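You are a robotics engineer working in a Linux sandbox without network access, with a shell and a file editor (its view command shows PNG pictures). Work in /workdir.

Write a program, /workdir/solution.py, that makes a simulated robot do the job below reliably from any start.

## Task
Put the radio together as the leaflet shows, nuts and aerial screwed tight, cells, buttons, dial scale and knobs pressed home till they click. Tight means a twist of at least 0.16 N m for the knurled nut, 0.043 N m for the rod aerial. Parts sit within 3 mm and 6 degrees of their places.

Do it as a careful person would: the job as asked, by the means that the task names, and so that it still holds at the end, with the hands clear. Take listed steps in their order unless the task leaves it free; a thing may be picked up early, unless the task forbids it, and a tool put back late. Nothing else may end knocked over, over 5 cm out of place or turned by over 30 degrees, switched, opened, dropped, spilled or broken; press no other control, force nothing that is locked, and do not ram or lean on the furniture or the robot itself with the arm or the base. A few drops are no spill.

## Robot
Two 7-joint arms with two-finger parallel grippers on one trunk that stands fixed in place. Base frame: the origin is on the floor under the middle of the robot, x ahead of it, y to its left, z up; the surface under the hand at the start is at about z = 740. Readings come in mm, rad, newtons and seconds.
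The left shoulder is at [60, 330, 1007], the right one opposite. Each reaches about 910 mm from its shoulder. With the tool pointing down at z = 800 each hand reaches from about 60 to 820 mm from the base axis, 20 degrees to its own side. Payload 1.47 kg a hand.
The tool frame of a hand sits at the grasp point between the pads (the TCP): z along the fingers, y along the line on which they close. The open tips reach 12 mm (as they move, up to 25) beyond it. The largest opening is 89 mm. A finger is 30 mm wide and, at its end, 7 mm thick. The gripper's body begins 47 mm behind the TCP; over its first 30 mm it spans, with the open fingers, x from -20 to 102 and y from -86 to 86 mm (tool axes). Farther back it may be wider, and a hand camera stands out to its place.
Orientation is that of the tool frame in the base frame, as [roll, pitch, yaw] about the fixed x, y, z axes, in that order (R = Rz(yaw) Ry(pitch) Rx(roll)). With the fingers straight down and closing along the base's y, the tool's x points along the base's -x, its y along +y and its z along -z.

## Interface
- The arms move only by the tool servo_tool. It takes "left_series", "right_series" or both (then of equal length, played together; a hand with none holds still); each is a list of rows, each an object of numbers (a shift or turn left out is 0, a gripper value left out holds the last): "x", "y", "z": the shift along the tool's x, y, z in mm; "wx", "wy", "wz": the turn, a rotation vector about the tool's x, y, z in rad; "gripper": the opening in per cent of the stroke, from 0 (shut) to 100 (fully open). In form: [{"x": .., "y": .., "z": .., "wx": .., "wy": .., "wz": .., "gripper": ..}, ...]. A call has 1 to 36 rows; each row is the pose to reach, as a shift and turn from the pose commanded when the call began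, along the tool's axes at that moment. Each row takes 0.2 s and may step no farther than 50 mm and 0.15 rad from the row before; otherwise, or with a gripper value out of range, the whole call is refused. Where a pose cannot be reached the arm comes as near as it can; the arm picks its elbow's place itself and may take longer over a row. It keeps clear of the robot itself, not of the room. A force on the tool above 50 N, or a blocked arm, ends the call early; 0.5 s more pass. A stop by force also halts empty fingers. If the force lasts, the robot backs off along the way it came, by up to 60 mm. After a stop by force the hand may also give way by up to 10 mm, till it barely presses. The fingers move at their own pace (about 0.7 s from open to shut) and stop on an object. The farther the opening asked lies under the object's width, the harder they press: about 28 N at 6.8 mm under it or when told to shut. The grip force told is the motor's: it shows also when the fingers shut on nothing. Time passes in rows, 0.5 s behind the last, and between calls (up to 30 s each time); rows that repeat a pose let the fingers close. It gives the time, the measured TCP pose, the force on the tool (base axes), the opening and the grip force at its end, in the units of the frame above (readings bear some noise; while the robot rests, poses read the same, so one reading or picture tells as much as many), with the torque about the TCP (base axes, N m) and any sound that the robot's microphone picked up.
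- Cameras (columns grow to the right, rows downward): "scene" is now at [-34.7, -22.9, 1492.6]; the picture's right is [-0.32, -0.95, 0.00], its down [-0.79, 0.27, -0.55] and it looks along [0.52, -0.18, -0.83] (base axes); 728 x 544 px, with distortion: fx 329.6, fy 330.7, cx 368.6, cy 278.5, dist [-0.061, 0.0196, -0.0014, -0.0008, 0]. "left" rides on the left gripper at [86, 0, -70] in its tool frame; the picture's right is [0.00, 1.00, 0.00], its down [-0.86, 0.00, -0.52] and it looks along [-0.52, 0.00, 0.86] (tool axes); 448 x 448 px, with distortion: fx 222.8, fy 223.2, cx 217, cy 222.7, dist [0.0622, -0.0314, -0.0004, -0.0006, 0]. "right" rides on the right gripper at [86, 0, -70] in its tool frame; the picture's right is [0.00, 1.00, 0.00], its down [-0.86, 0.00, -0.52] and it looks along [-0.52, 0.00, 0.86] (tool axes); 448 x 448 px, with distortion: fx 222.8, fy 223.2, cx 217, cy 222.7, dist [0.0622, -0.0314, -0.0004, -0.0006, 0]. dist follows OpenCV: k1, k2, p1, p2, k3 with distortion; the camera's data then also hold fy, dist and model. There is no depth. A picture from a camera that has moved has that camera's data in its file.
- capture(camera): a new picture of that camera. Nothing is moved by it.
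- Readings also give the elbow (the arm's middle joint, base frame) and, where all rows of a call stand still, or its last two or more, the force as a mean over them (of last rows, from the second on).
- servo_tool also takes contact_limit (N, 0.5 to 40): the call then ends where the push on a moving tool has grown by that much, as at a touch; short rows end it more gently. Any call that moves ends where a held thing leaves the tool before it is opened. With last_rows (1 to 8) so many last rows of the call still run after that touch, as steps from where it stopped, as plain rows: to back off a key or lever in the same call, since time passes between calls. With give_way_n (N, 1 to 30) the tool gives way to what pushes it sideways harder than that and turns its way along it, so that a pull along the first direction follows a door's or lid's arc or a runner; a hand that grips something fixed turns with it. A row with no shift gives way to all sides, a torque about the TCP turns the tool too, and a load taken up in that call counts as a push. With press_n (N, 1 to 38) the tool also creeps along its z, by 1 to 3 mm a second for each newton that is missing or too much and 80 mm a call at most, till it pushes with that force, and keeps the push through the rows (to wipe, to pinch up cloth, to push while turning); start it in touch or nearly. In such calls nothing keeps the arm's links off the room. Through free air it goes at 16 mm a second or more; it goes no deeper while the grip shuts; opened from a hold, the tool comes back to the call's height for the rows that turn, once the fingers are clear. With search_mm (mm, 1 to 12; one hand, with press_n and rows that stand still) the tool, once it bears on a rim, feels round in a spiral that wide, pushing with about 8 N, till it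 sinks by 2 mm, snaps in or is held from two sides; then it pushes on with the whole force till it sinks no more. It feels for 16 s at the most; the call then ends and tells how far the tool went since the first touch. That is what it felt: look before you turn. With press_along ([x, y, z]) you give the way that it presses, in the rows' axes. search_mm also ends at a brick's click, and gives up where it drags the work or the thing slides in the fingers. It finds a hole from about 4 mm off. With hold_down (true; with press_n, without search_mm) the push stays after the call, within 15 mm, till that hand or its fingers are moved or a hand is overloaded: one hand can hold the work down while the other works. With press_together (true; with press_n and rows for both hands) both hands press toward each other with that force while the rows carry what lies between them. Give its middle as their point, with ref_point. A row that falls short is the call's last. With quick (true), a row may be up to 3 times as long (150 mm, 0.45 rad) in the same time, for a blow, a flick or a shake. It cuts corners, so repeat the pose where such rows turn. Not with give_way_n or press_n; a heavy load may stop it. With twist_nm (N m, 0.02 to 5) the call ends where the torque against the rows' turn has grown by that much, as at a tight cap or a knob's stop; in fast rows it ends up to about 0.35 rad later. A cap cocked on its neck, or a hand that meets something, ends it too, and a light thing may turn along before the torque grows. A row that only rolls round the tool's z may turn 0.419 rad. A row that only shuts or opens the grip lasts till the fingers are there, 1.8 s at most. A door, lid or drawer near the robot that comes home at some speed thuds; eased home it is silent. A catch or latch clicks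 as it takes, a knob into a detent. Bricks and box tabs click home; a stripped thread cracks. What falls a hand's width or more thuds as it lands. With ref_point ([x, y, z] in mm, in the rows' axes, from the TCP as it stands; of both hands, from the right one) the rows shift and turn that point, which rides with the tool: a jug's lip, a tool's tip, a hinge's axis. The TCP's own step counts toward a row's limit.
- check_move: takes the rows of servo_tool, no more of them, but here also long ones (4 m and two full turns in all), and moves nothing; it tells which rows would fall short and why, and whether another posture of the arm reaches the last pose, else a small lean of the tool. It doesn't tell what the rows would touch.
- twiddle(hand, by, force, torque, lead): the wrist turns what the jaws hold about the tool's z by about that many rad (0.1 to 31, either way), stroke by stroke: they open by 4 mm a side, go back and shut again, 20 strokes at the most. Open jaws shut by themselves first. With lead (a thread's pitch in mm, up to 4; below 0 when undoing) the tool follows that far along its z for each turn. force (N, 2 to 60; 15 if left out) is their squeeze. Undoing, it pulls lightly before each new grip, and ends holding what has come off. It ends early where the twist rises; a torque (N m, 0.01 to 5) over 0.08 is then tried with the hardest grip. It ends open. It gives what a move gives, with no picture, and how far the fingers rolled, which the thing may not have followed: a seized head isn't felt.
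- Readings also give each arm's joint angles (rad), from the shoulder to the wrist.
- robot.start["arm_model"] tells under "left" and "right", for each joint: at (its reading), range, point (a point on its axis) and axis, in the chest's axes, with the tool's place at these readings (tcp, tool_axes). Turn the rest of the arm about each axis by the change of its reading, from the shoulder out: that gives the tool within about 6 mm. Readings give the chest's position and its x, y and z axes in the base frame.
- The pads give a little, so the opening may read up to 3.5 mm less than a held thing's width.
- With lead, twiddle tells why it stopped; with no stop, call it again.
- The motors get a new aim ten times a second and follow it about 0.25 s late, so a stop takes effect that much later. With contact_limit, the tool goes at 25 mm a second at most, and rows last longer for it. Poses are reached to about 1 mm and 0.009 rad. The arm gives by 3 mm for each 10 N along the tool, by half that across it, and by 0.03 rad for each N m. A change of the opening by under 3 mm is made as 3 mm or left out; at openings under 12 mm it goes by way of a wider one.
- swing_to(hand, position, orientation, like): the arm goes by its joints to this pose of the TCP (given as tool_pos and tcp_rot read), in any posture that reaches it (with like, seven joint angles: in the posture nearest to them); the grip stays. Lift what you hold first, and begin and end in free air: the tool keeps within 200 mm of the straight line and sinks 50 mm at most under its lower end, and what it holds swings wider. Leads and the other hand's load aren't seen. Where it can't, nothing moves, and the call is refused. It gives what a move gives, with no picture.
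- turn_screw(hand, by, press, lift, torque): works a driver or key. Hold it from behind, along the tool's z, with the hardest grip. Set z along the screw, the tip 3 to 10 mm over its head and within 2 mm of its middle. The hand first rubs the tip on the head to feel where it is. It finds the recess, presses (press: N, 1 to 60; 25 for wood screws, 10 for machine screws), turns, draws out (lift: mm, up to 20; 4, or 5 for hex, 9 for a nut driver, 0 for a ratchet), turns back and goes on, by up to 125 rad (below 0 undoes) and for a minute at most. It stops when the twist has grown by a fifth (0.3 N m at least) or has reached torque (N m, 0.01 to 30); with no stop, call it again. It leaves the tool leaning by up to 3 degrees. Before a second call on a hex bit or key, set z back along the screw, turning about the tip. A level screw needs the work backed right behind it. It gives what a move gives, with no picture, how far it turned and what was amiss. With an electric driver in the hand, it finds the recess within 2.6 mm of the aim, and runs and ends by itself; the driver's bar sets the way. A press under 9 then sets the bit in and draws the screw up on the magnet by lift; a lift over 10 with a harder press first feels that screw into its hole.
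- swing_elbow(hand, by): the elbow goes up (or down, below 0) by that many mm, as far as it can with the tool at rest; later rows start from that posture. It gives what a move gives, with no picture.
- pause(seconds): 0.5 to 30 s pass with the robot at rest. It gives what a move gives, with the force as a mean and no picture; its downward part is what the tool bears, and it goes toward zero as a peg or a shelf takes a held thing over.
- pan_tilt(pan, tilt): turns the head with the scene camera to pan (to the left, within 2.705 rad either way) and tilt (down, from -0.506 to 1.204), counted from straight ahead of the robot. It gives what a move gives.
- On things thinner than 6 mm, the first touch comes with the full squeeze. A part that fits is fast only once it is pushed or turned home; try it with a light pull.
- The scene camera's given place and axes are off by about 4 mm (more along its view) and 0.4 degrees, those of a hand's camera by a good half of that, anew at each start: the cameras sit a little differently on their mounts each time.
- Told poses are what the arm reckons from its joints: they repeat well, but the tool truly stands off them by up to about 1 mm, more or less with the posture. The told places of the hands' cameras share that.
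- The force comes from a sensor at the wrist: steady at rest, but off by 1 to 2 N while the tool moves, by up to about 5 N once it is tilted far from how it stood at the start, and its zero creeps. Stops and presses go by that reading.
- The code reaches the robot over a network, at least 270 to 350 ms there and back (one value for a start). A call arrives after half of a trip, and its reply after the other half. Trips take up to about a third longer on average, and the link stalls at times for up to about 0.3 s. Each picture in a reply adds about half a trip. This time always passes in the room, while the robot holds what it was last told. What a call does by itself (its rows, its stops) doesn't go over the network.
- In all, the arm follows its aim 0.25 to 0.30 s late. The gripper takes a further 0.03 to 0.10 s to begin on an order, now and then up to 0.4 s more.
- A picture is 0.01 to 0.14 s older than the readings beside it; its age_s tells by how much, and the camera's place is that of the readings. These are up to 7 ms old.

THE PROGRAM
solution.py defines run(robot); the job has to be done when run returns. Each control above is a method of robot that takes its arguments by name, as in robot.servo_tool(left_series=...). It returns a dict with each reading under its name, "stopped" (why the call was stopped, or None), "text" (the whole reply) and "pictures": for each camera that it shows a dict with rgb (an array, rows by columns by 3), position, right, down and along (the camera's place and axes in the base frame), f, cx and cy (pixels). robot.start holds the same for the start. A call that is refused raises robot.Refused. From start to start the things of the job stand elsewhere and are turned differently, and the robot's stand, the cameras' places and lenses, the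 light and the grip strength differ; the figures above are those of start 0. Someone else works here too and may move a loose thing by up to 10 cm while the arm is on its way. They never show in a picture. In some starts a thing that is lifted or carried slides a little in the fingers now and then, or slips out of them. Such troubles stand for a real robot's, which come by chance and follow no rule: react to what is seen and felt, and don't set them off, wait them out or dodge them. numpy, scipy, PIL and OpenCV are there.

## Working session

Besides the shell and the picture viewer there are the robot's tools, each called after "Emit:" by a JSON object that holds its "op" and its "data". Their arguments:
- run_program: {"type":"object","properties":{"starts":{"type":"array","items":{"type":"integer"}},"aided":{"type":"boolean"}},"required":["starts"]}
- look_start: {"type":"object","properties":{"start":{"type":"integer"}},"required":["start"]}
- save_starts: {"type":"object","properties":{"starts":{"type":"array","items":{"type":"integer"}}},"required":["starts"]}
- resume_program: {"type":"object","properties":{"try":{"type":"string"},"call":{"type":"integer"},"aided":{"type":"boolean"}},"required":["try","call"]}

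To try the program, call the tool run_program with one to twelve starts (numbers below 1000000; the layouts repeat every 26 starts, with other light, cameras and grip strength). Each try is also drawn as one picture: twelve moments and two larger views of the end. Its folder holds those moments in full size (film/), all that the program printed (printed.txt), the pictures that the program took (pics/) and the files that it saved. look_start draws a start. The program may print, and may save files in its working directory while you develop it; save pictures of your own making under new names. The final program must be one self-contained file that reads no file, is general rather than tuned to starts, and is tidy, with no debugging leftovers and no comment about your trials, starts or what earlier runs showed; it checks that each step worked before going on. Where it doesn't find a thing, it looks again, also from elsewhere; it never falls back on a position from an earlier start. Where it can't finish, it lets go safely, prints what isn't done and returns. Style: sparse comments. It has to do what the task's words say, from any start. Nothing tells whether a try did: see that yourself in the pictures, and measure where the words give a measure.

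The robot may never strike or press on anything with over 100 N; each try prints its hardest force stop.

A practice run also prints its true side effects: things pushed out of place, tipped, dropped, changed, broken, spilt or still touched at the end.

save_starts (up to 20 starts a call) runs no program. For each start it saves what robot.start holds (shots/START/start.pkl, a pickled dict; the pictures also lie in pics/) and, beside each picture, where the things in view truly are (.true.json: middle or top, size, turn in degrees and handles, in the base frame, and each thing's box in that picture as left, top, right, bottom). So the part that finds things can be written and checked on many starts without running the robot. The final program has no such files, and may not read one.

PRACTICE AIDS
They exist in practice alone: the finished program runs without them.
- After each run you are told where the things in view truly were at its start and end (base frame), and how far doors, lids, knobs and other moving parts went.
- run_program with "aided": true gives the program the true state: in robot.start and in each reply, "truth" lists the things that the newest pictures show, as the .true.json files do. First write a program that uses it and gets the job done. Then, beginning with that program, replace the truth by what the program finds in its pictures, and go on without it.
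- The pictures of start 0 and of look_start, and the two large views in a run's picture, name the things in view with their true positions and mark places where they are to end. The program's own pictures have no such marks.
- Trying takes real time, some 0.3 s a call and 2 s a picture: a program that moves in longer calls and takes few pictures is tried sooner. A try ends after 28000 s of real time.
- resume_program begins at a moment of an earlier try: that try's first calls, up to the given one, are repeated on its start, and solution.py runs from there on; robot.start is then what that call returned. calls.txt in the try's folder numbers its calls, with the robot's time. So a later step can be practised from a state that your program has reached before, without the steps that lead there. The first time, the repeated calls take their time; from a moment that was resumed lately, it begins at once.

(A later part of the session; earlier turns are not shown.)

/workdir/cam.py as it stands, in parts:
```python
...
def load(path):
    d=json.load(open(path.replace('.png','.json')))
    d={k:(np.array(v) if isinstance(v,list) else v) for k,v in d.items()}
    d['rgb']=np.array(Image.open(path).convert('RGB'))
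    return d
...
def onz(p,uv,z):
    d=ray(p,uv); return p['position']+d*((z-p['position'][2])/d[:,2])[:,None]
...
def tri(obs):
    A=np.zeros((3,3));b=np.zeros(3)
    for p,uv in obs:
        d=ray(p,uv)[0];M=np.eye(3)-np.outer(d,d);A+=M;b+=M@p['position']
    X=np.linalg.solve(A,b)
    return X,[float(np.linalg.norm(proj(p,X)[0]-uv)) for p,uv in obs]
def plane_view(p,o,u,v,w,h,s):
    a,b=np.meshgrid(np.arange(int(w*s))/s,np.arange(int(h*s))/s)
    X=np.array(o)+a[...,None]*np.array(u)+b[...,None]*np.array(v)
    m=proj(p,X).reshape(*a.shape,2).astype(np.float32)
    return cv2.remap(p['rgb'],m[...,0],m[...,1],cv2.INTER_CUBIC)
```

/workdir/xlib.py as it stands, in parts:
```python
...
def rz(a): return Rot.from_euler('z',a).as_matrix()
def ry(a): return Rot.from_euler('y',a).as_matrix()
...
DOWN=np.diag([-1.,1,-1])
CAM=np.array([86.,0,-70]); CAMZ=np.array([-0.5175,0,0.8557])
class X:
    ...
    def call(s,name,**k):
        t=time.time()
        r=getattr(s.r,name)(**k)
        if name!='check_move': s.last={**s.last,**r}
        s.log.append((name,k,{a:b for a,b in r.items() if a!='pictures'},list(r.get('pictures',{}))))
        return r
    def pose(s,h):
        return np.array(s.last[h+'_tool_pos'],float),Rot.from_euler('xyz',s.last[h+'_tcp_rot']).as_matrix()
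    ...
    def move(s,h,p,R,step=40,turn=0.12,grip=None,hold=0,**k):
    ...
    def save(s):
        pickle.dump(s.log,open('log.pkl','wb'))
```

Emit:
{"op": "run_program", "data": {"starts": [0], "aided": true}}

```text
start 0: the program ran to its end; ended at 16 s after 10 calls; force stops 0; side effects: none; picture: runs/004_start0/film.png
truly, at the start (base frame, mm): radio chassis middle [556.0, -286.0, 796.0], turned -90.0 degrees; transformer middle [701.0, 112.0, 755.0], turned -24.0 degrees; square speaker middle [278.0, -59.0, 750.0], turned -140.0 degrees; amplifier board middle [654.0, -13.0, 783.0], turned -90.0 degrees; tuner board middle [655.0, -89.0, 778.0], turned -90.0 degrees; ferrite rod middle [534.0, 65.0, 754.0], turned -90.0 degrees; radio cabinet middle [683.0, -544.0, 784.0], turned -123.0 degrees; control panel middle [489.0, -553.0, 750.0], turned 86.0 degrees; carrying handle middle [645.0, -295.0, 758.0], turned -90.0 degrees; radio cell middle [759.0, 71.0, 753.0], turned 39.0 degrees; radio cell middle [374.0, 96.0, 753.0], turned 59.0 degrees; radio cell middle [620.0, 113.0, 761.0], turned -40.0 degrees; knurled nut middle [711.0, -270.0, 746.0], turned 161.0 degrees; knurled nut middle [405.0, -104.0, 746.0], turned 156.0 degrees; red band button middle [602.0, -67.0, 754.0], turned -171.0 degrees; yellow band button middle [708.0, -129.0, 746.0], turned -19.0 degrees
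truly, at the end (base frame, mm): radio chassis middle [556.0, -286.0, 796.0], turned -90.0 degrees; transformer middle [701.0, 112.0, 755.0], turned -24.0 degrees; square speaker middle [278.0, -59.0, 750.0], turned -140.0 degrees; amplifier board middle [654.0, -13.0, 783.0], turned -90.0 degrees; tuner board middle [655.0, -89.0, 778.0], turned -90.0 degrees; ferrite rod middle [534.0, 65.0, 754.0], turned -90.0 degrees; radio cabinet middle [683.0, -544.0, 784.0], turned -123.0 degrees; control panel middle [489.0, -553.0, 750.0], turned 86.0 degrees; carrying handle middle [645.0, -295.0, 758.0], turned -90.0 degrees; radio cell middle [759.0, 71.0, 753.0], turned 39.0 degrees; radio cell middle [374.0, 96.0, 753.0], turned 59.0 degrees; radio cell middle [620.0, 113.0, 761.0], turned -40.0 degrees; knurled nut middle [711.0, -270.0, 746.0], turned 161.0 degrees; knurled nut middle [405.0, -104.0, 746.0], turned 156.0 degrees; red band button middle [602.0, -67.0, 754.0], turned -171.0 degrees; yellow band button middle [708.0, -129.0, 746.0], turned -19.0 degrees
move left [ 300  300 1100] err [ 0.5  0.8 -0.3] [-0.006 -0.     0.001] None [] 2.1 [0.621, -0.845, -0.284, 2.3, -0.208, 1.662, -2.733]
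clock: 2.1
left_tool_pos: [300.5, 300.8, 1099.7]
left_tcp_rot: [-3.136, 0.0, -3.141]
left_force: [-0.3, -0.2, 0.0]
left_wrist_torque: [0.04, -0.04, -0.03]
left_gripper_width: 88.8
left_grasp_force: 0.1
left_joint angles: [0.621, -0.845, -0.284, 2.3, -0.208, 1.662, -2.733]
left_elbow: [-82.0, 449.7, 1239.0]
right_tool_pos: [358.1, -292.9, 1103.3]
right_tcp_rot: [3.14, 0.0, -3.14]
right_force: [0.3, 0.1, -0.4]
right_wrist_torque: [-0.01, 0.03, -0.01]
right_gripper_width: 88.8
right_grasp_force: 0.1
right_joint angles: [1.295, -0.897, -0.667, 2.142, -0.513, 1.751, -2.405]
right_elbow: [36.0, -534.1, 1222.0]
left joints allow a turn about the tool's z of: [1.92, -6.283]
chest position: [0.1, 0.0, 1007.2]
chest axes: [[1.0, 0.0001, -0.0001], [-0.0001, 1.0, 0.0], [0.0001, 0.0, 1.0]]
head pan, tilt: [-0.328, 0.988]
dict_keys(['stopped', 'text', 'clock', 'left_tool_pos', 'left_tcp_rot', 'left_force', 'left_wrist_torque', 'left_gripper_width', 'left_grasp_force', 'left_joint angles', 'left_elbow', 'right_tool_pos', 'right_tcp_rot', 'right_force', 'right_wrist_torque', 'right_gripper_width', 'right_grasp_force', 'right_joint angles', 'right_elbow', "left joints allow a turn about the tool's z of", 'chest position', 'chest axes', 'head pan, tilt', 'truth', 'pictures'])
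taken
move right [ 500 -200 1050] err [-0.6 -0.7 -0.4] [-0.003  0.003  0.002] None [] 4.4 [1.436, -0.635, -0.878, 2.26, -0.834, 1.059, -2.234]
move right [ 708.7 -201.  1015.9] err [ 1.  -0.1  1.4] [0.001 0.    0.002] None [] 6.7 [2.492, -0.613, -1.99, 1.576, -0.852, 0.972, -2.452]
move right [ 750.3 -301.   988.1] err [-0.5  2.2  1.2] [ 0.002 -0.004 -0.004] None [] 9.4 [2.417, -0.719, -2.058, 1.497, -0.867, 0.922, -2.616]
move right [ 750.3 -101.   988.1] err [-0.2 -3.3 -1.5] [0.003 0.002 0.002] None [] 12.6 [2.901, -0.827, -2.15, 1.243, -0.981, 1.082, -2.351]
move right [ 500 -200 1050] err [-0.1  0.   0. ] [-0.005  0.    -0.003] None [] 15.5 [1.414, -0.614, -0.864, 2.262, -0.817, 1.044, -2.241]
```

```bash
cd /workdir; ls -R runs/004_start0; cat runs/004_start0/calls.txt; cat > mont.py <<'E'
import sys
from PIL import Image, ImageDraw
def mont(files,out,scale=2,cols=2,rot=True,crop=None,label=True):
    ims=[]
    for f in files:
        im=Image.open(f).convert('RGB')
        if crop: im=im.crop(crop)
        if rot and 'scene' not in f: im=im.rotate(180)
        im=im.resize((int(im.width*scale),int(im.height*scale)),Image.LANCZOS)
        if label: ImageDraw.Draw(im).text((3,3),f.split('/')[-1],fill=(255,0,255))
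        ims.append(im)
    w=max(i.width for i in ims);h=max(i.height for i in ims)
    W=Image.new('RGB',(w*min(cols,len(ims)),h*((len(ims)+cols-1)//cols)))
    for i,im in enumerate(ims): W.paste(im,((i%cols)*w,(i//cols)*h))
    W.save(out)
if __name__=='__main__':
    mont(sys.argv[5:],sys.argv[1],float(sys.argv[2]),int(sys.argv[3]),bool(int(sys.argv[4])))
E
python3 mont.py tmp/a.png 2 2 1 runs/004_start0/pics/00[1-9]*right.png; python3 -c "
import pickle
l=pickle.load(open('runs/004_start0/log.pkl','rb'))
for n,k,r,p in l: print(n,p,r.keys() if n=='capture' else '', [t['name'] for t in r.get('truth',[])])
"
```

```text
runs/004_start0:
calls.txt
film
film.png
log.pkl
pics
printed.txt
solution.py

runs/004_start0/film:
00_0s.png
01_0s.png
02_2s.png
03_2s.png
04_2s.png
05_9s.png
06_9s.png
07_15s.png
08_15s.png
09_15s.png
10_16s.png
11_16s.png

runs/004_start0/pics:
000_left.json
000_left.png
000_right.json
000_right.png
000_scene.json
000_scene.png
002_scene.json
002_scene.png
005_right.json
005_right.png
008_right.json
008_right.png
010_right.json
010_right.png
1 2.1 s servo_tool
2 2.4 s capture
3 4.4 s servo_tool
4 6.7 s servo_tool
5 7.0 s capture
6 9.4 s servo_tool
7 9.7 s capture
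8 12.6 s servo_tool
9 12.9 s capture
10 15.5 s servo_tool
servo_tool []  ['radio chassis', 'transformer', 'square speaker', 'amplifier board', 'tuner board', 'ferrite rod', 'radio cabinet', 'control panel', 'carrying handle', 'radio cell', 'radio cell', 'radio cell', 'knurled nut', 'knurled nut', 'red band button', 'yellow band button']
capture ['scene'] dict_keys(['stopped', 'text', 'taken', 'truth']) ['radio chassis', 'transformer', 'square speaker', 'amplifier board', 'tuner board', 'ferrite rod', 'radio cabinet', 'control panel', 'carrying handle', 'radio cell', 'radio cell', 'radio cell', 'knurled nut', 'knurled nut', 'red band button', 'yellow band button']
servo_tool []  ['radio chassis', 'transformer', 'square speaker', 'amplifier board', 'tuner board', 'ferrite rod', 'radio cabinet', 'control panel', 'carrying handle', 'radio cell', 'radio cell', 'radio cell', 'knurled nut', 'knurled nut', 'red band button', 'yellow band button']
servo_tool []  ['radio chassis', 'transformer', 'square speaker', 'amplifier board', 'tuner board', 'ferrite rod', 'radio cabinet', 'control panel', 'carrying handle', 'radio cell', 'radio cell', 'radio cell', 'knurled nut', 'knurled nut', 'red band button', 'yellow band button']
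capture ['right'] dict_keys(['stopped', 'text', 'taken', 'truth']) ['radio chassis', 'transformer', 'square speaker', 'amplifier board', 'tuner board', 'ferrite rod', 'radio cabinet', 'control panel', 'carrying handle', 'radio cell', 'radio cell', 'radio cell', 'knurled nut', 'knurled nut', 'red band button', 'yellow band button']
servo_tool []  ['radio chassis', 'transformer', 'square speaker', 'amplifier board', 'tuner board', 'ferrite rod', 'radio cabinet', 'control panel', 'carrying handle', 'radio cell', 'radio cell', 'radio cell', 'knurled nut', 'knurled nut', 'red band button', 'yellow band button']
capture ['right'] dict_keys(['stopped', 'text', 'taken', 'truth']) ['radio chassis', 'transformer', 'square speaker', 'amplifier board', 'tuner board', 'ferrite rod', 'radio cabinet', 'control panel', 'carrying handle', 'radio cell', 'radio cell', 'radio cell', 'knurled nut', 'knurled nut', 'red band button', 'yellow band button']
servo_tool []  ['radio chassis', 'transformer', 'square speaker', 'amplifier board', 'tuner board', 'ferrite rod', 'radio cabinet', 'control panel', 'carrying handle', 'radio cell', 'radio cell', 'radio cell', 'knurled nut', 'knurled nut', 'red band button', 'yellow band button']
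capture ['right'] dict_keys(['stopped', 'text', 'taken', 'truth']) ['radio chassis', 'transformer', 'square speaker', 'amplifier board', 'tuner board', 'ferrite rod', 'radio cabinet', 'control panel', 'carrying handle', 'radio cell', 'radio cell', 'radio cell', 'knurled nut', 'knurled nut', 'red band button', 'yellow band button']
servo_tool []  ['radio chassis', 'transformer', 'square speaker', 'amplifier board', 'tuner board', 'ferrite rod', 'radio cabinet', 'control panel', 'carrying handle', 'radio cell', 'radio cell', 'radio cell', 'knurled nut', 'knurled nut', 'red band button', 'yellow band button']
```

View /workdir/tmp/a.png

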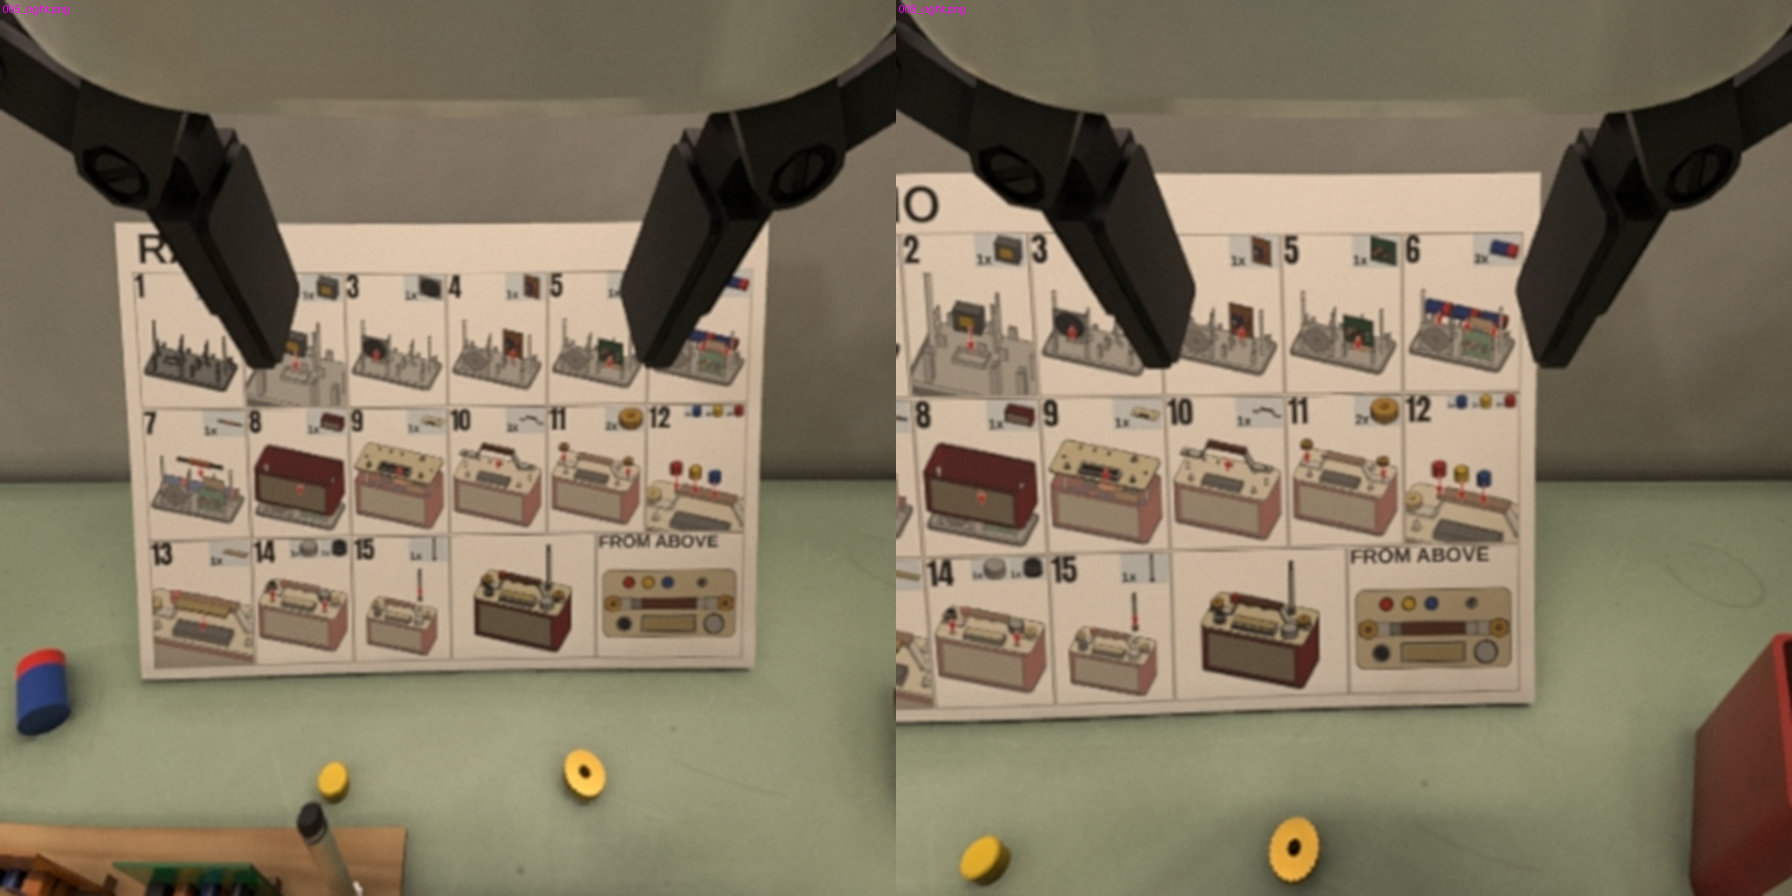

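```bash
cd /workdir; python3 -c "
from cam import *
a=load('runs/004_start0/pics/005_right.png');b=load('runs/004_start0/pics/008_right.png')
f=lambda u,v,o=0:np.array([447.5-(u-o+.5)/2,447.5-(v+.5)/2])
print(tri([(a,f(768,222)),(b,f(1540,173,896))]))
print(tri([(a,f(753,668)),(b,f(1533,703,896))]))
print(onz(a,[f(753,668),f(142,680)],740))
s=load('runs/004_start0/pics/002_scene.png')
print(tri([(a,f(768,222)),(s,np.array([383,81]))]))
print(tri([(a,f(115,223)),(s,np.array([244,106]))]))
"
```

```text
(array([ 931.0547867 , -399.81485151, 1003.07776331]), [0.451017167578313, 0.5264867412896383])
(array([ 782.98758848, -403.61623252,  742.70973011]), [0.14330822052962905, 0.10981380080444497])
[[ 784.79081634 -405.42229343  740.        ]
 [ 775.66072578   17.50264295  740.        ]]
(array([ 930.68475637, -398.19646822, 1003.25218744]), [0.9086489826139101, 0.3996949285029434])
(array([ 924.39047998,   18.30317117, 1004.19328925]), [0.9281068164225499, 0.4786340258864881])
```

```bash
cd /workdir; cat > e2.py <<'E'
def run(robot):
    x=X(robot)
    x.move('left',[300,400,1100],DOWN)
    o=np.array([784.,-404,741]); up=np.array([147,4,262.]);up/=np.linalg.norm(up); lf=np.array([-8.5,421,0]);lf/=np.linalg.norm(lf)
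    R=ry(np.radians(-42))@DOWN
    x.move('right',[500,-200,1050],R)
    n=np.cross(up,lf); n*=-np.sign(n[0])
    k=0
    for v,pit in ((215,-52),(128,-48),(45,-35)):
        R=ry(np.radians(pit))@DOWN
        us=[45,112,178,244,310,376][::(1 if k%2==0 else -1)]; k+=1
        for u in us:
            # camera placed so that the cell lies about 15 degrees off its axis, the tips 14 mm off the sheet
            d=R@ry(np.radians(14))@CAMZ
            tips=[R@(np.array([a,0,12.])-CAM) for a in (-15,15)]+[R@(np.array([-20,0,-47.])-CAM)]
            h=max(-t@n for t in tips)+14
            c=o+up*v+lf*u-d*h/(-d@n)
            x.move('right',c-R@CAM,R,hold=2)
            x.call('capture',camera='right')
    x.move('right',[500,-200,1050],R)
    x.save()
E
cat xlib.py e2.py > solution.py
```

```text
(no output)
```

Emit:
{"op": "run_program", "data": {"starts": [0]}}

```text
start 0: the program ran to its end; ended at 49 s after 39 calls; force stops 0; side effects: none; picture: runs/005_start0/film.png
truly, at the start (base frame, mm): radio chassis middle [556.0, -286.0, 796.0], turned -90.0 degrees; transformer middle [701.0, 112.0, 755.0], turned -24.0 degrees; square speaker middle [278.0, -59.0, 750.0], turned -140.0 degrees; amplifier board middle [654.0, -13.0, 783.0], turned -90.0 degrees; tuner board middle [655.0, -89.0, 778.0], turned -90.0 degrees; ferrite rod middle [534.0, 65.0, 754.0], turned -90.0 degrees; radio cabinet middle [683.0, -544.0, 784.0], turned -123.0 degrees; control panel middle [489.0, -553.0, 750.0], turned 86.0 degrees; carrying handle middle [645.0, -295.0, 758.0], turned -90.0 degrees; radio cell middle [759.0, 71.0, 753.0], turned 39.0 degrees; radio cell middle [374.0, 96.0, 753.0], turned 59.0 degrees; radio cell middle [620.0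, 113.0, 761.0], turned -40.0 degrees; knurled nut middle [711.0, -270.0, 746.0], turned 161.0 degrees; knurled nut middle [405.0, -104.0, 746.0], turned 156.0 degrees; red band button middle [602.0, -67.0, 754.0], turned -171.0 degrees; yellow band button middle [708.0, -129.0, 746.0], turned -19.0 degrees
truly, at the end (base frame, mm): radio chassis middle [556.0, -286.0, 796.0], turned -90.0 degrees; transformer middle [701.0, 112.0, 755.0], turned -24.0 degrees; square speaker middle [278.0, -59.0, 750.0], turned -140.0 degrees; amplifier board middle [654.0, -13.0, 783.0], turned -90.0 degrees; tuner board middle [655.0, -89.0, 778.0], turned -90.0 degrees; ferrite rod middle [534.0, 65.0, 754.0], turned -90.0 degrees; radio cabinet middle [683.0, -544.0, 784.0], turned -123.0 degrees; control panel middle [489.0, -553.0, 750.0], turned 86.0 degrees; carrying handle middle [645.0, -295.0, 758.0], turned -90.0 degrees; radio cell middle [759.0, 71.0, 753.0], turned 39.0 degrees; radio cell middle [374.0, 96.0, 753.0], turned 59.0 degrees; radio cell middle [620.0, 113.0, 761.0], turned -40.0 degrees; knurled nut middle [711.0, -270.0, 746.0], turned 161.0 degrees; knurled nut middle [405.0, -104.0, 746.0], turned 156.0 degrees; red band button middle [602.0, -67.0, 754.0], turned -171.0 degrees; yellow band button middle [708.0, -129.0, 746.0], turned -19.0 degrees
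   -0.001 -0.005] None [] 10.7 [2.655, -1.068, -2.145, 1.105, -1.443, 0.571, -2.377]
move right [ 889.5 -223.2  992.8] err [-0.3  0.5 -0.5] [-0.    -0.001  0.001] None [] 12.8 [2.777, -1.075, -2.161, 1.063, -1.494, 0.623, -2.286]
move right [ 888.1 -157.2  992.8] err [-0.6 -0.5 -0.1] [-0.    -0.001  0.001] None [] 15.0 [2.922, -1.105, -2.171, 0.972, -1.531, 0.695, -2.227]
move right [886.8 -91.2 992.8] err [ 0.1 -0.7  0.1] [-0.    -0.001  0.001] None [] 17.3 [3.056, -1.278, -1.881, 0.787, -1.812, 0.89, -2.244]
move right [885.5 -25.2 992.8] err [  1.  -59.7   0.1] [ 0.001 -0.001  0.003] None [] 19.0 [3.06, -1.365, -1.67, 0.773, -2.002, 0.974, -2.276]
move right [842.8 -26.4 918.6] err [-0.  -0.5 -0. ] [0.002 0.002 0.   ] None [] 21.3 [3.056, -1.395, -1.74, 0.96, -2.037, 1.033, -2.073]
move right [844.2 -92.4 918.6] err [ 0.1 -0.6  0.7] [0.002 0.002 0.   ] None [] 23.5 [2.847, -1.375, -1.716, 1.155, -2.04, 1.011, -2.073]
move right [ 845.5 -158.3  918.6] err [ 0.1  0.6 -0.2] [-0.009 -0.005  0.   ] None [] 25.6 [2.679, -1.353, -1.723, 1.278, -2.026, 0.958, -2.1]
move right [ 846.8 -224.3  918.6] err [-0.1 -0.1 -0.1] [ 0.002 -0.     0.001] None [] 27.7 [2.525, -1.37, -1.693, 1.347, -2.004, 0.913, -2.176]
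move right [ 848.2 -290.3  918.6] err [-0.5 -0.3 -0.2] [ 0.002 -0.     0.001] None [] 29.9 [2.403, -1.374, -1.695, 1.379, -1.958, 0.852, -2.269]
move right [ 849.5 -357.3  918.6] err [-0.  0.  1.] [ 0.    -0.    -0.003] None [] 32.1 [2.304, -1.401, -1.674, 1.367, -1.915, 0.813, -2.393]
move right [ 810.5 -358.4  853.9] err [-0.1  0.3 -0.5] [ 0.001 -0.     0.003] None [] 34.2 [2.278, -1.41, -1.71, 1.428, -1.763, 0.949, -2.463]
move right [ 809.2 -291.4  853.9] err [-0.3 -0.6  0.1] [-0.005  0.004 -0.007] None [] 36.3 [2.382, -1.4, -1.709, 1.433, -1.81, 1.004, -2.337]
move right [ 807.9 -225.4  853.9] err [-0.5  0.6 -0.5] [0.005 0.002 0.   ] None [] 38.5 [2.506, -1.386, -1.724, 1.401, -1.826, 1.025, -2.244]
move right [ 806.5 -159.5  853.9] err [ 0.5 -0.2 -0.5] [-0.001 -0.003  0.003] None [] 40.6 [2.656, -1.377, -1.745, 1.33, -1.841, 1.058, -2.169]
move right [805.2 -93.5 853.9] err [-0.2  0.4  0.9] [-0.001 -0.003  0.005] None [] 42.7 [2.827, -1.382, -1.761, 1.213, -1.843, 1.094, -2.124]
move right [803.9 -27.5 853.9] err [ 0.6 -0.2 -0.5] [ 0.001  0.007 -0.004] None [] 44.9 [3.04, -1.41, -1.772, 1.009, -1.834, 1.129, -2.122]
move right [ 500 -200 1050] err [-0.5  0.5 -0.8] [ 0.003 -0.005 -0.002] None [] 48.4 [1.838, -1.173, -0.942, 2.363, -1.426, 1.463, -1.909]
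```

```bash
cd /workdir; cat > lf.py <<'E'
from cam import *
import glob
fs=sorted(glob.glob('runs/005_start0/pics/*_right.png'))[1:]
o=np.array([784.,-404,741]); up=np.array([147,4,262.]);up/=np.linalg.norm(up); lf=np.array([-8.5,421,0]);lf/=np.linalg.norm(lf)
k=0;i=0;T={}
for r,v in enumerate((215,128,45)):
    us=[45,112,178,244,310,376][::(1 if k%2==0 else -1)]; k+=1
    for u in us:
        p=load(fs[i]); i+=1
        im=plane_view(p,o+up*(v+48)+lf*(u+42),-lf,-up,84,96,7)
        T[r,-u]=im
ks=sorted(T)
for r in range(3):
    l=[T[k] for k in ks if k[0]==r]
    W=np.vstack([np.hstack(l[:3]),np.hstack(l[3:])]).astype(float)
    W=np.clip(W/np.percentile(W,97,axis=(0,1)),0,1)**0.85*255
    Image.fromarray(W.astype(np.uint8)).save(f'tmp/l{r}.png')
E
python3 lf.py
```

```text
(no output)
```

View /workdir/tmp/l0.png

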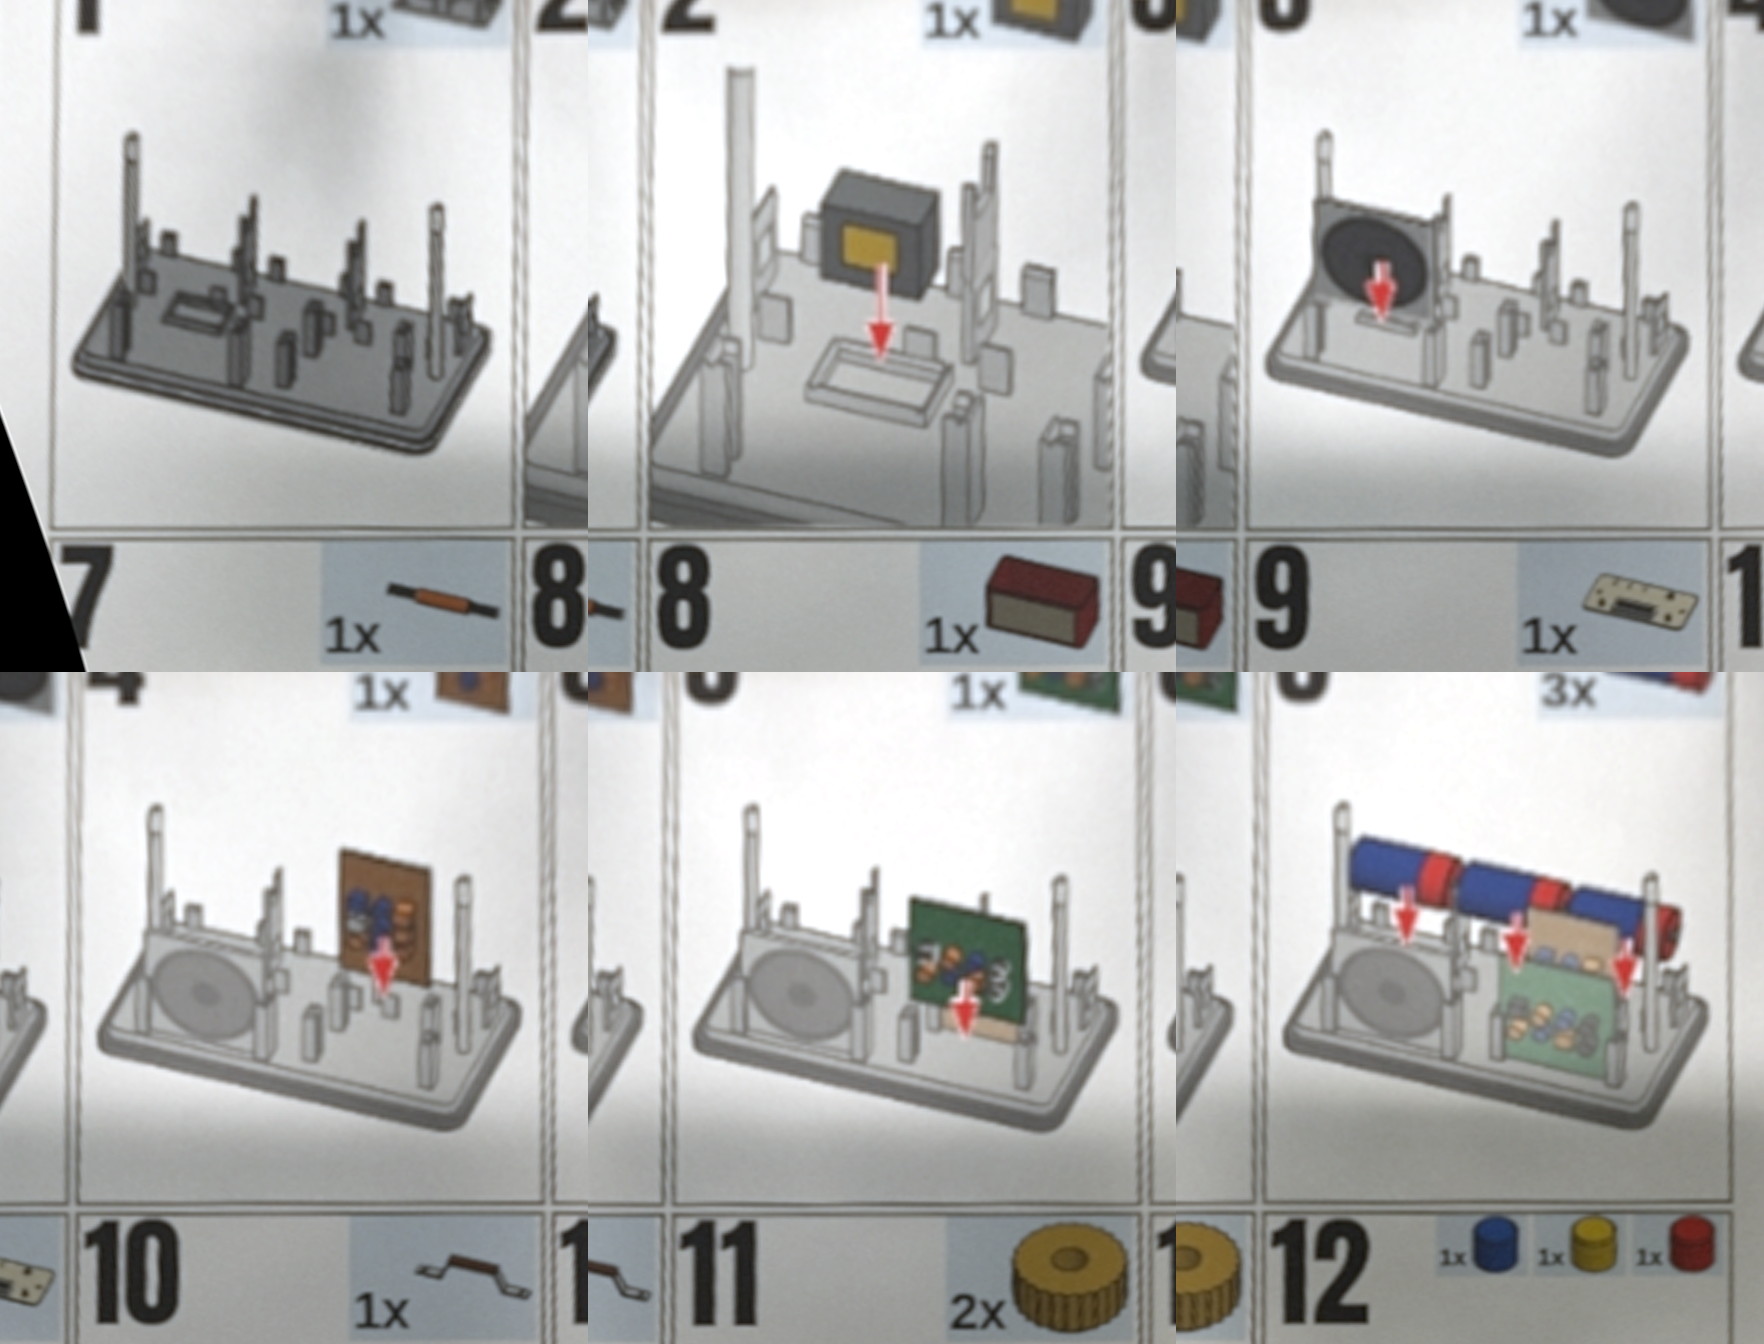

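View /workdir/tmp/l1.png

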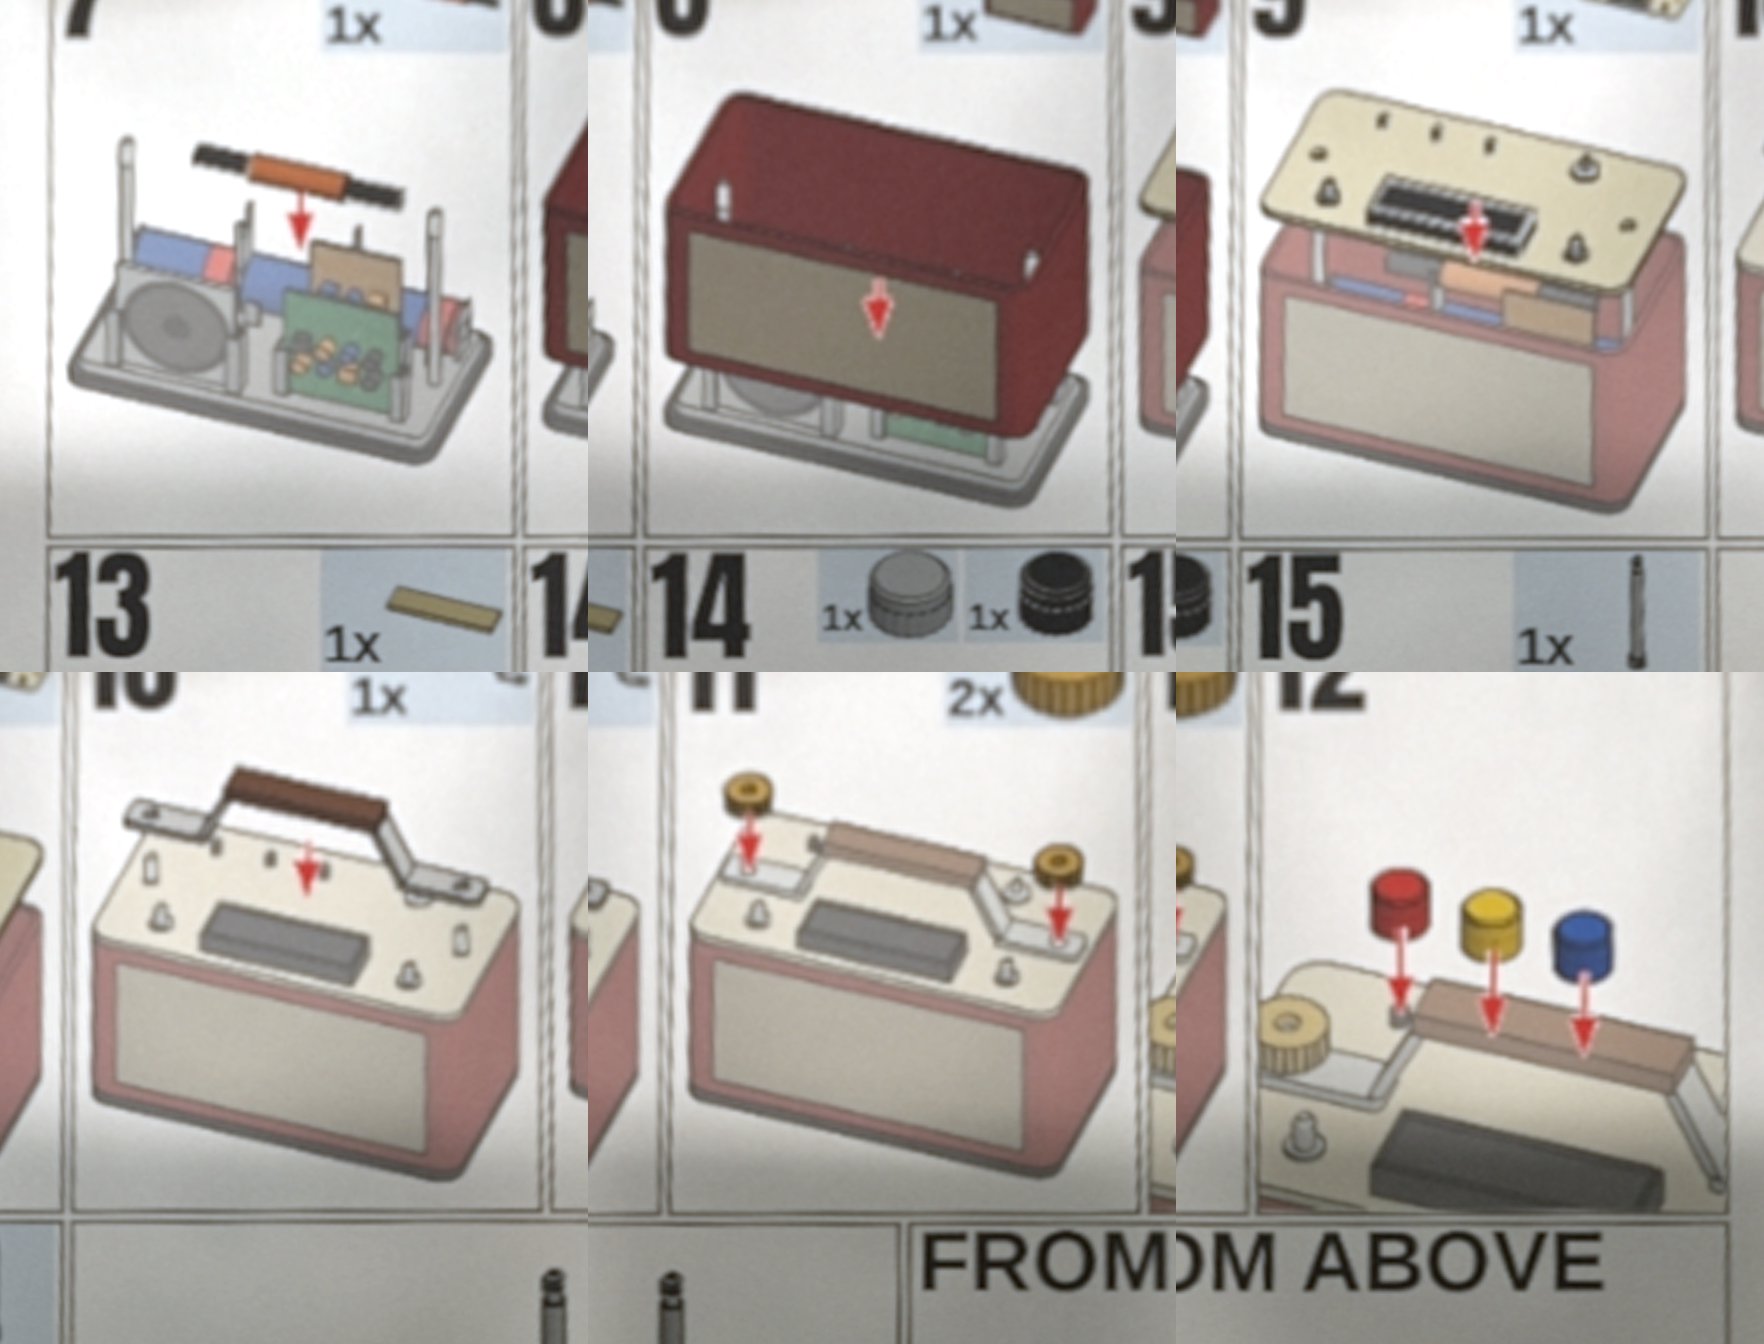

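View /workdir/tmp/l2.png

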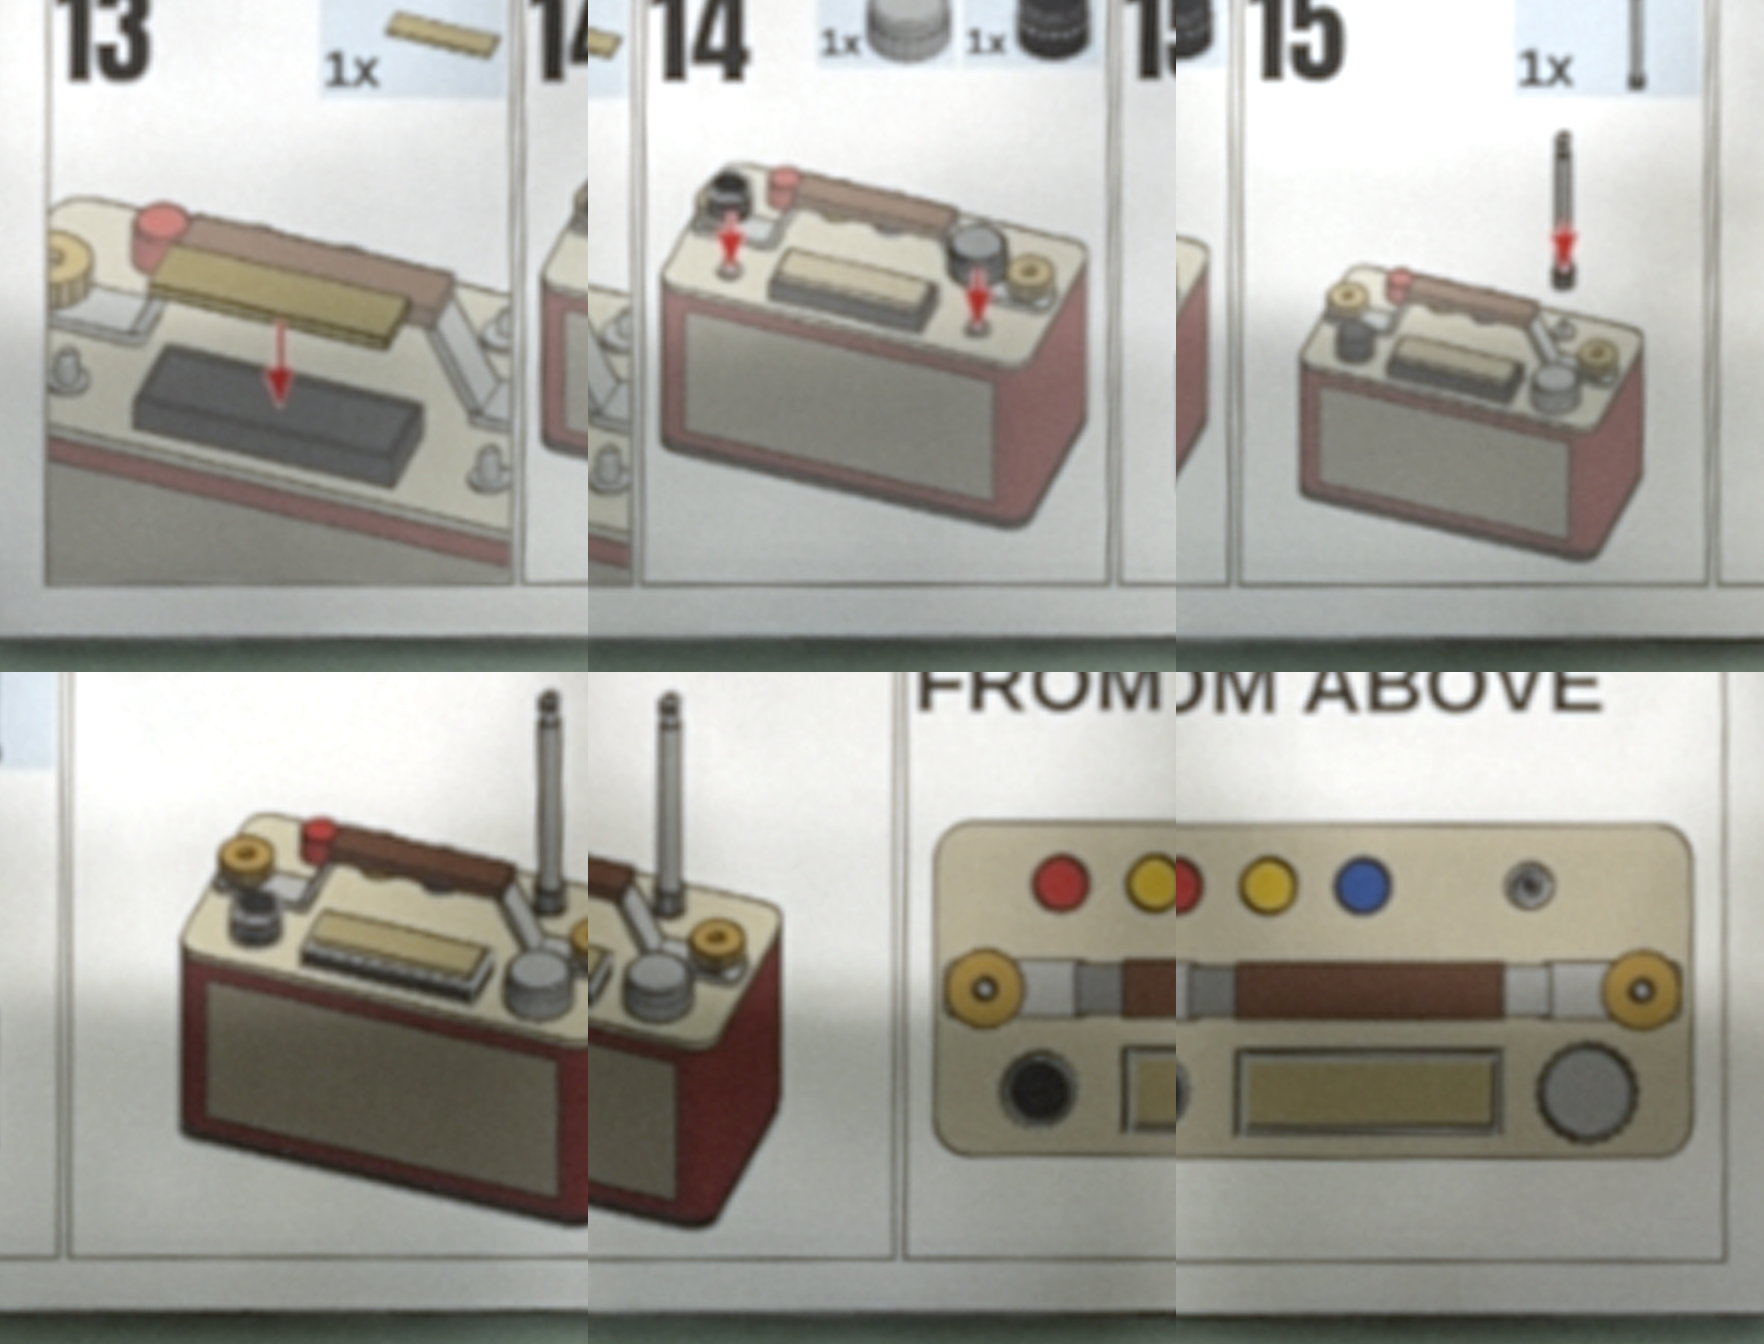

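```bash
cd /workdir; cat >> xlib.py <<'E'
def view(x,h,target,az,pitch,dist,off=15,zmin=None,safe=960):
    """camera looks along azimuth az (deg); tool pitched forward; target off deg before the optical axis"""
    R=rz(np.radians(az))@ry(np.radians(-pitch))@DOWN
    d=R@ry(np.radians(off))@CAMZ
    p=np.array(target,float)-d*dist-R@CAM
    p0,R0=x.pose(h)
    if p0[2]<safe: x.move(h,[p0[0],p0[1],safe],R0)
    q=np.array([p[0],p[1],max(p[2],safe)])
    rows=x.rows(h,q,R)
    ok=False
    if len(rows)<=36:
        r=x.call('check_move',**{h+'_series':rows})
        ok='short' not in r['text'] or 'no row' in r['text'].lower()
        if not ok or not hasattr(x,'once'): print(r['text'][:300]); x.once=1
    if ok: x.move(h,q,R)
    else:
        try:
            x.call('swing_to',hand=h,position=[float(v) for v in q+[0,0,40]],orientation=[float(v) for v in Rot.from_matrix(R).as_euler('xyz')])
        except x.r.Refused as e:
            print('refused',e); return
    x.move(h,p,R,hold=2)
    r=x.call('capture',camera=h)
    if 'truth' in r: print([t for t in r['truth'] if any(k in t['name'] for k in ('knob','aerial','dial','blue'))])
    return r
E
cat > e3.py <<'E'
def run(robot):
    x=X(robot)
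    x.move('left',[300,400,1100],DOWN)
    x.call('pan_tilt',pan=2.5,tilt=0); x.call('capture',camera='scene')
    x.move('left',[200,600,1100],DOWN); x.call('capture',camera='left')
    C=[556,-286,760]
    for az in (0,45,90,-45,-90,180,135):
        view(x,'right',C,az,0,195,25)
    for az in (0,30,60,90,-30,-60):
        view(x,'right',C,az,45,165,25)
    for dy in (-50,0,50):
        view(x,'right',[556,-286+dy,765],0,60,125,25)
        view(x,'right',[556,-286+dy,748],0,0,195,31)
    P=[489,-553,745]
    for az in (0,90,180,-90):
        view(x,'right',P,az,0,135,20)
    for az in (0,-45,-90):
        view(x,'right',P,az,50,110,25)
    K=[683,-544,790]
    for az in (-33,57,147): view(x,'right',K,az,0,150,25)
    view(x,'right',K,-33,55,160,20)
    for az in (0,90): view(x,'right',[645,-295,760],az,0,200,25)
    x.move('right',[500,-400,1050],DOWN)
    x.save()
E
cat xlib.py e3.py > solution.py
```

```text
(no output)
```

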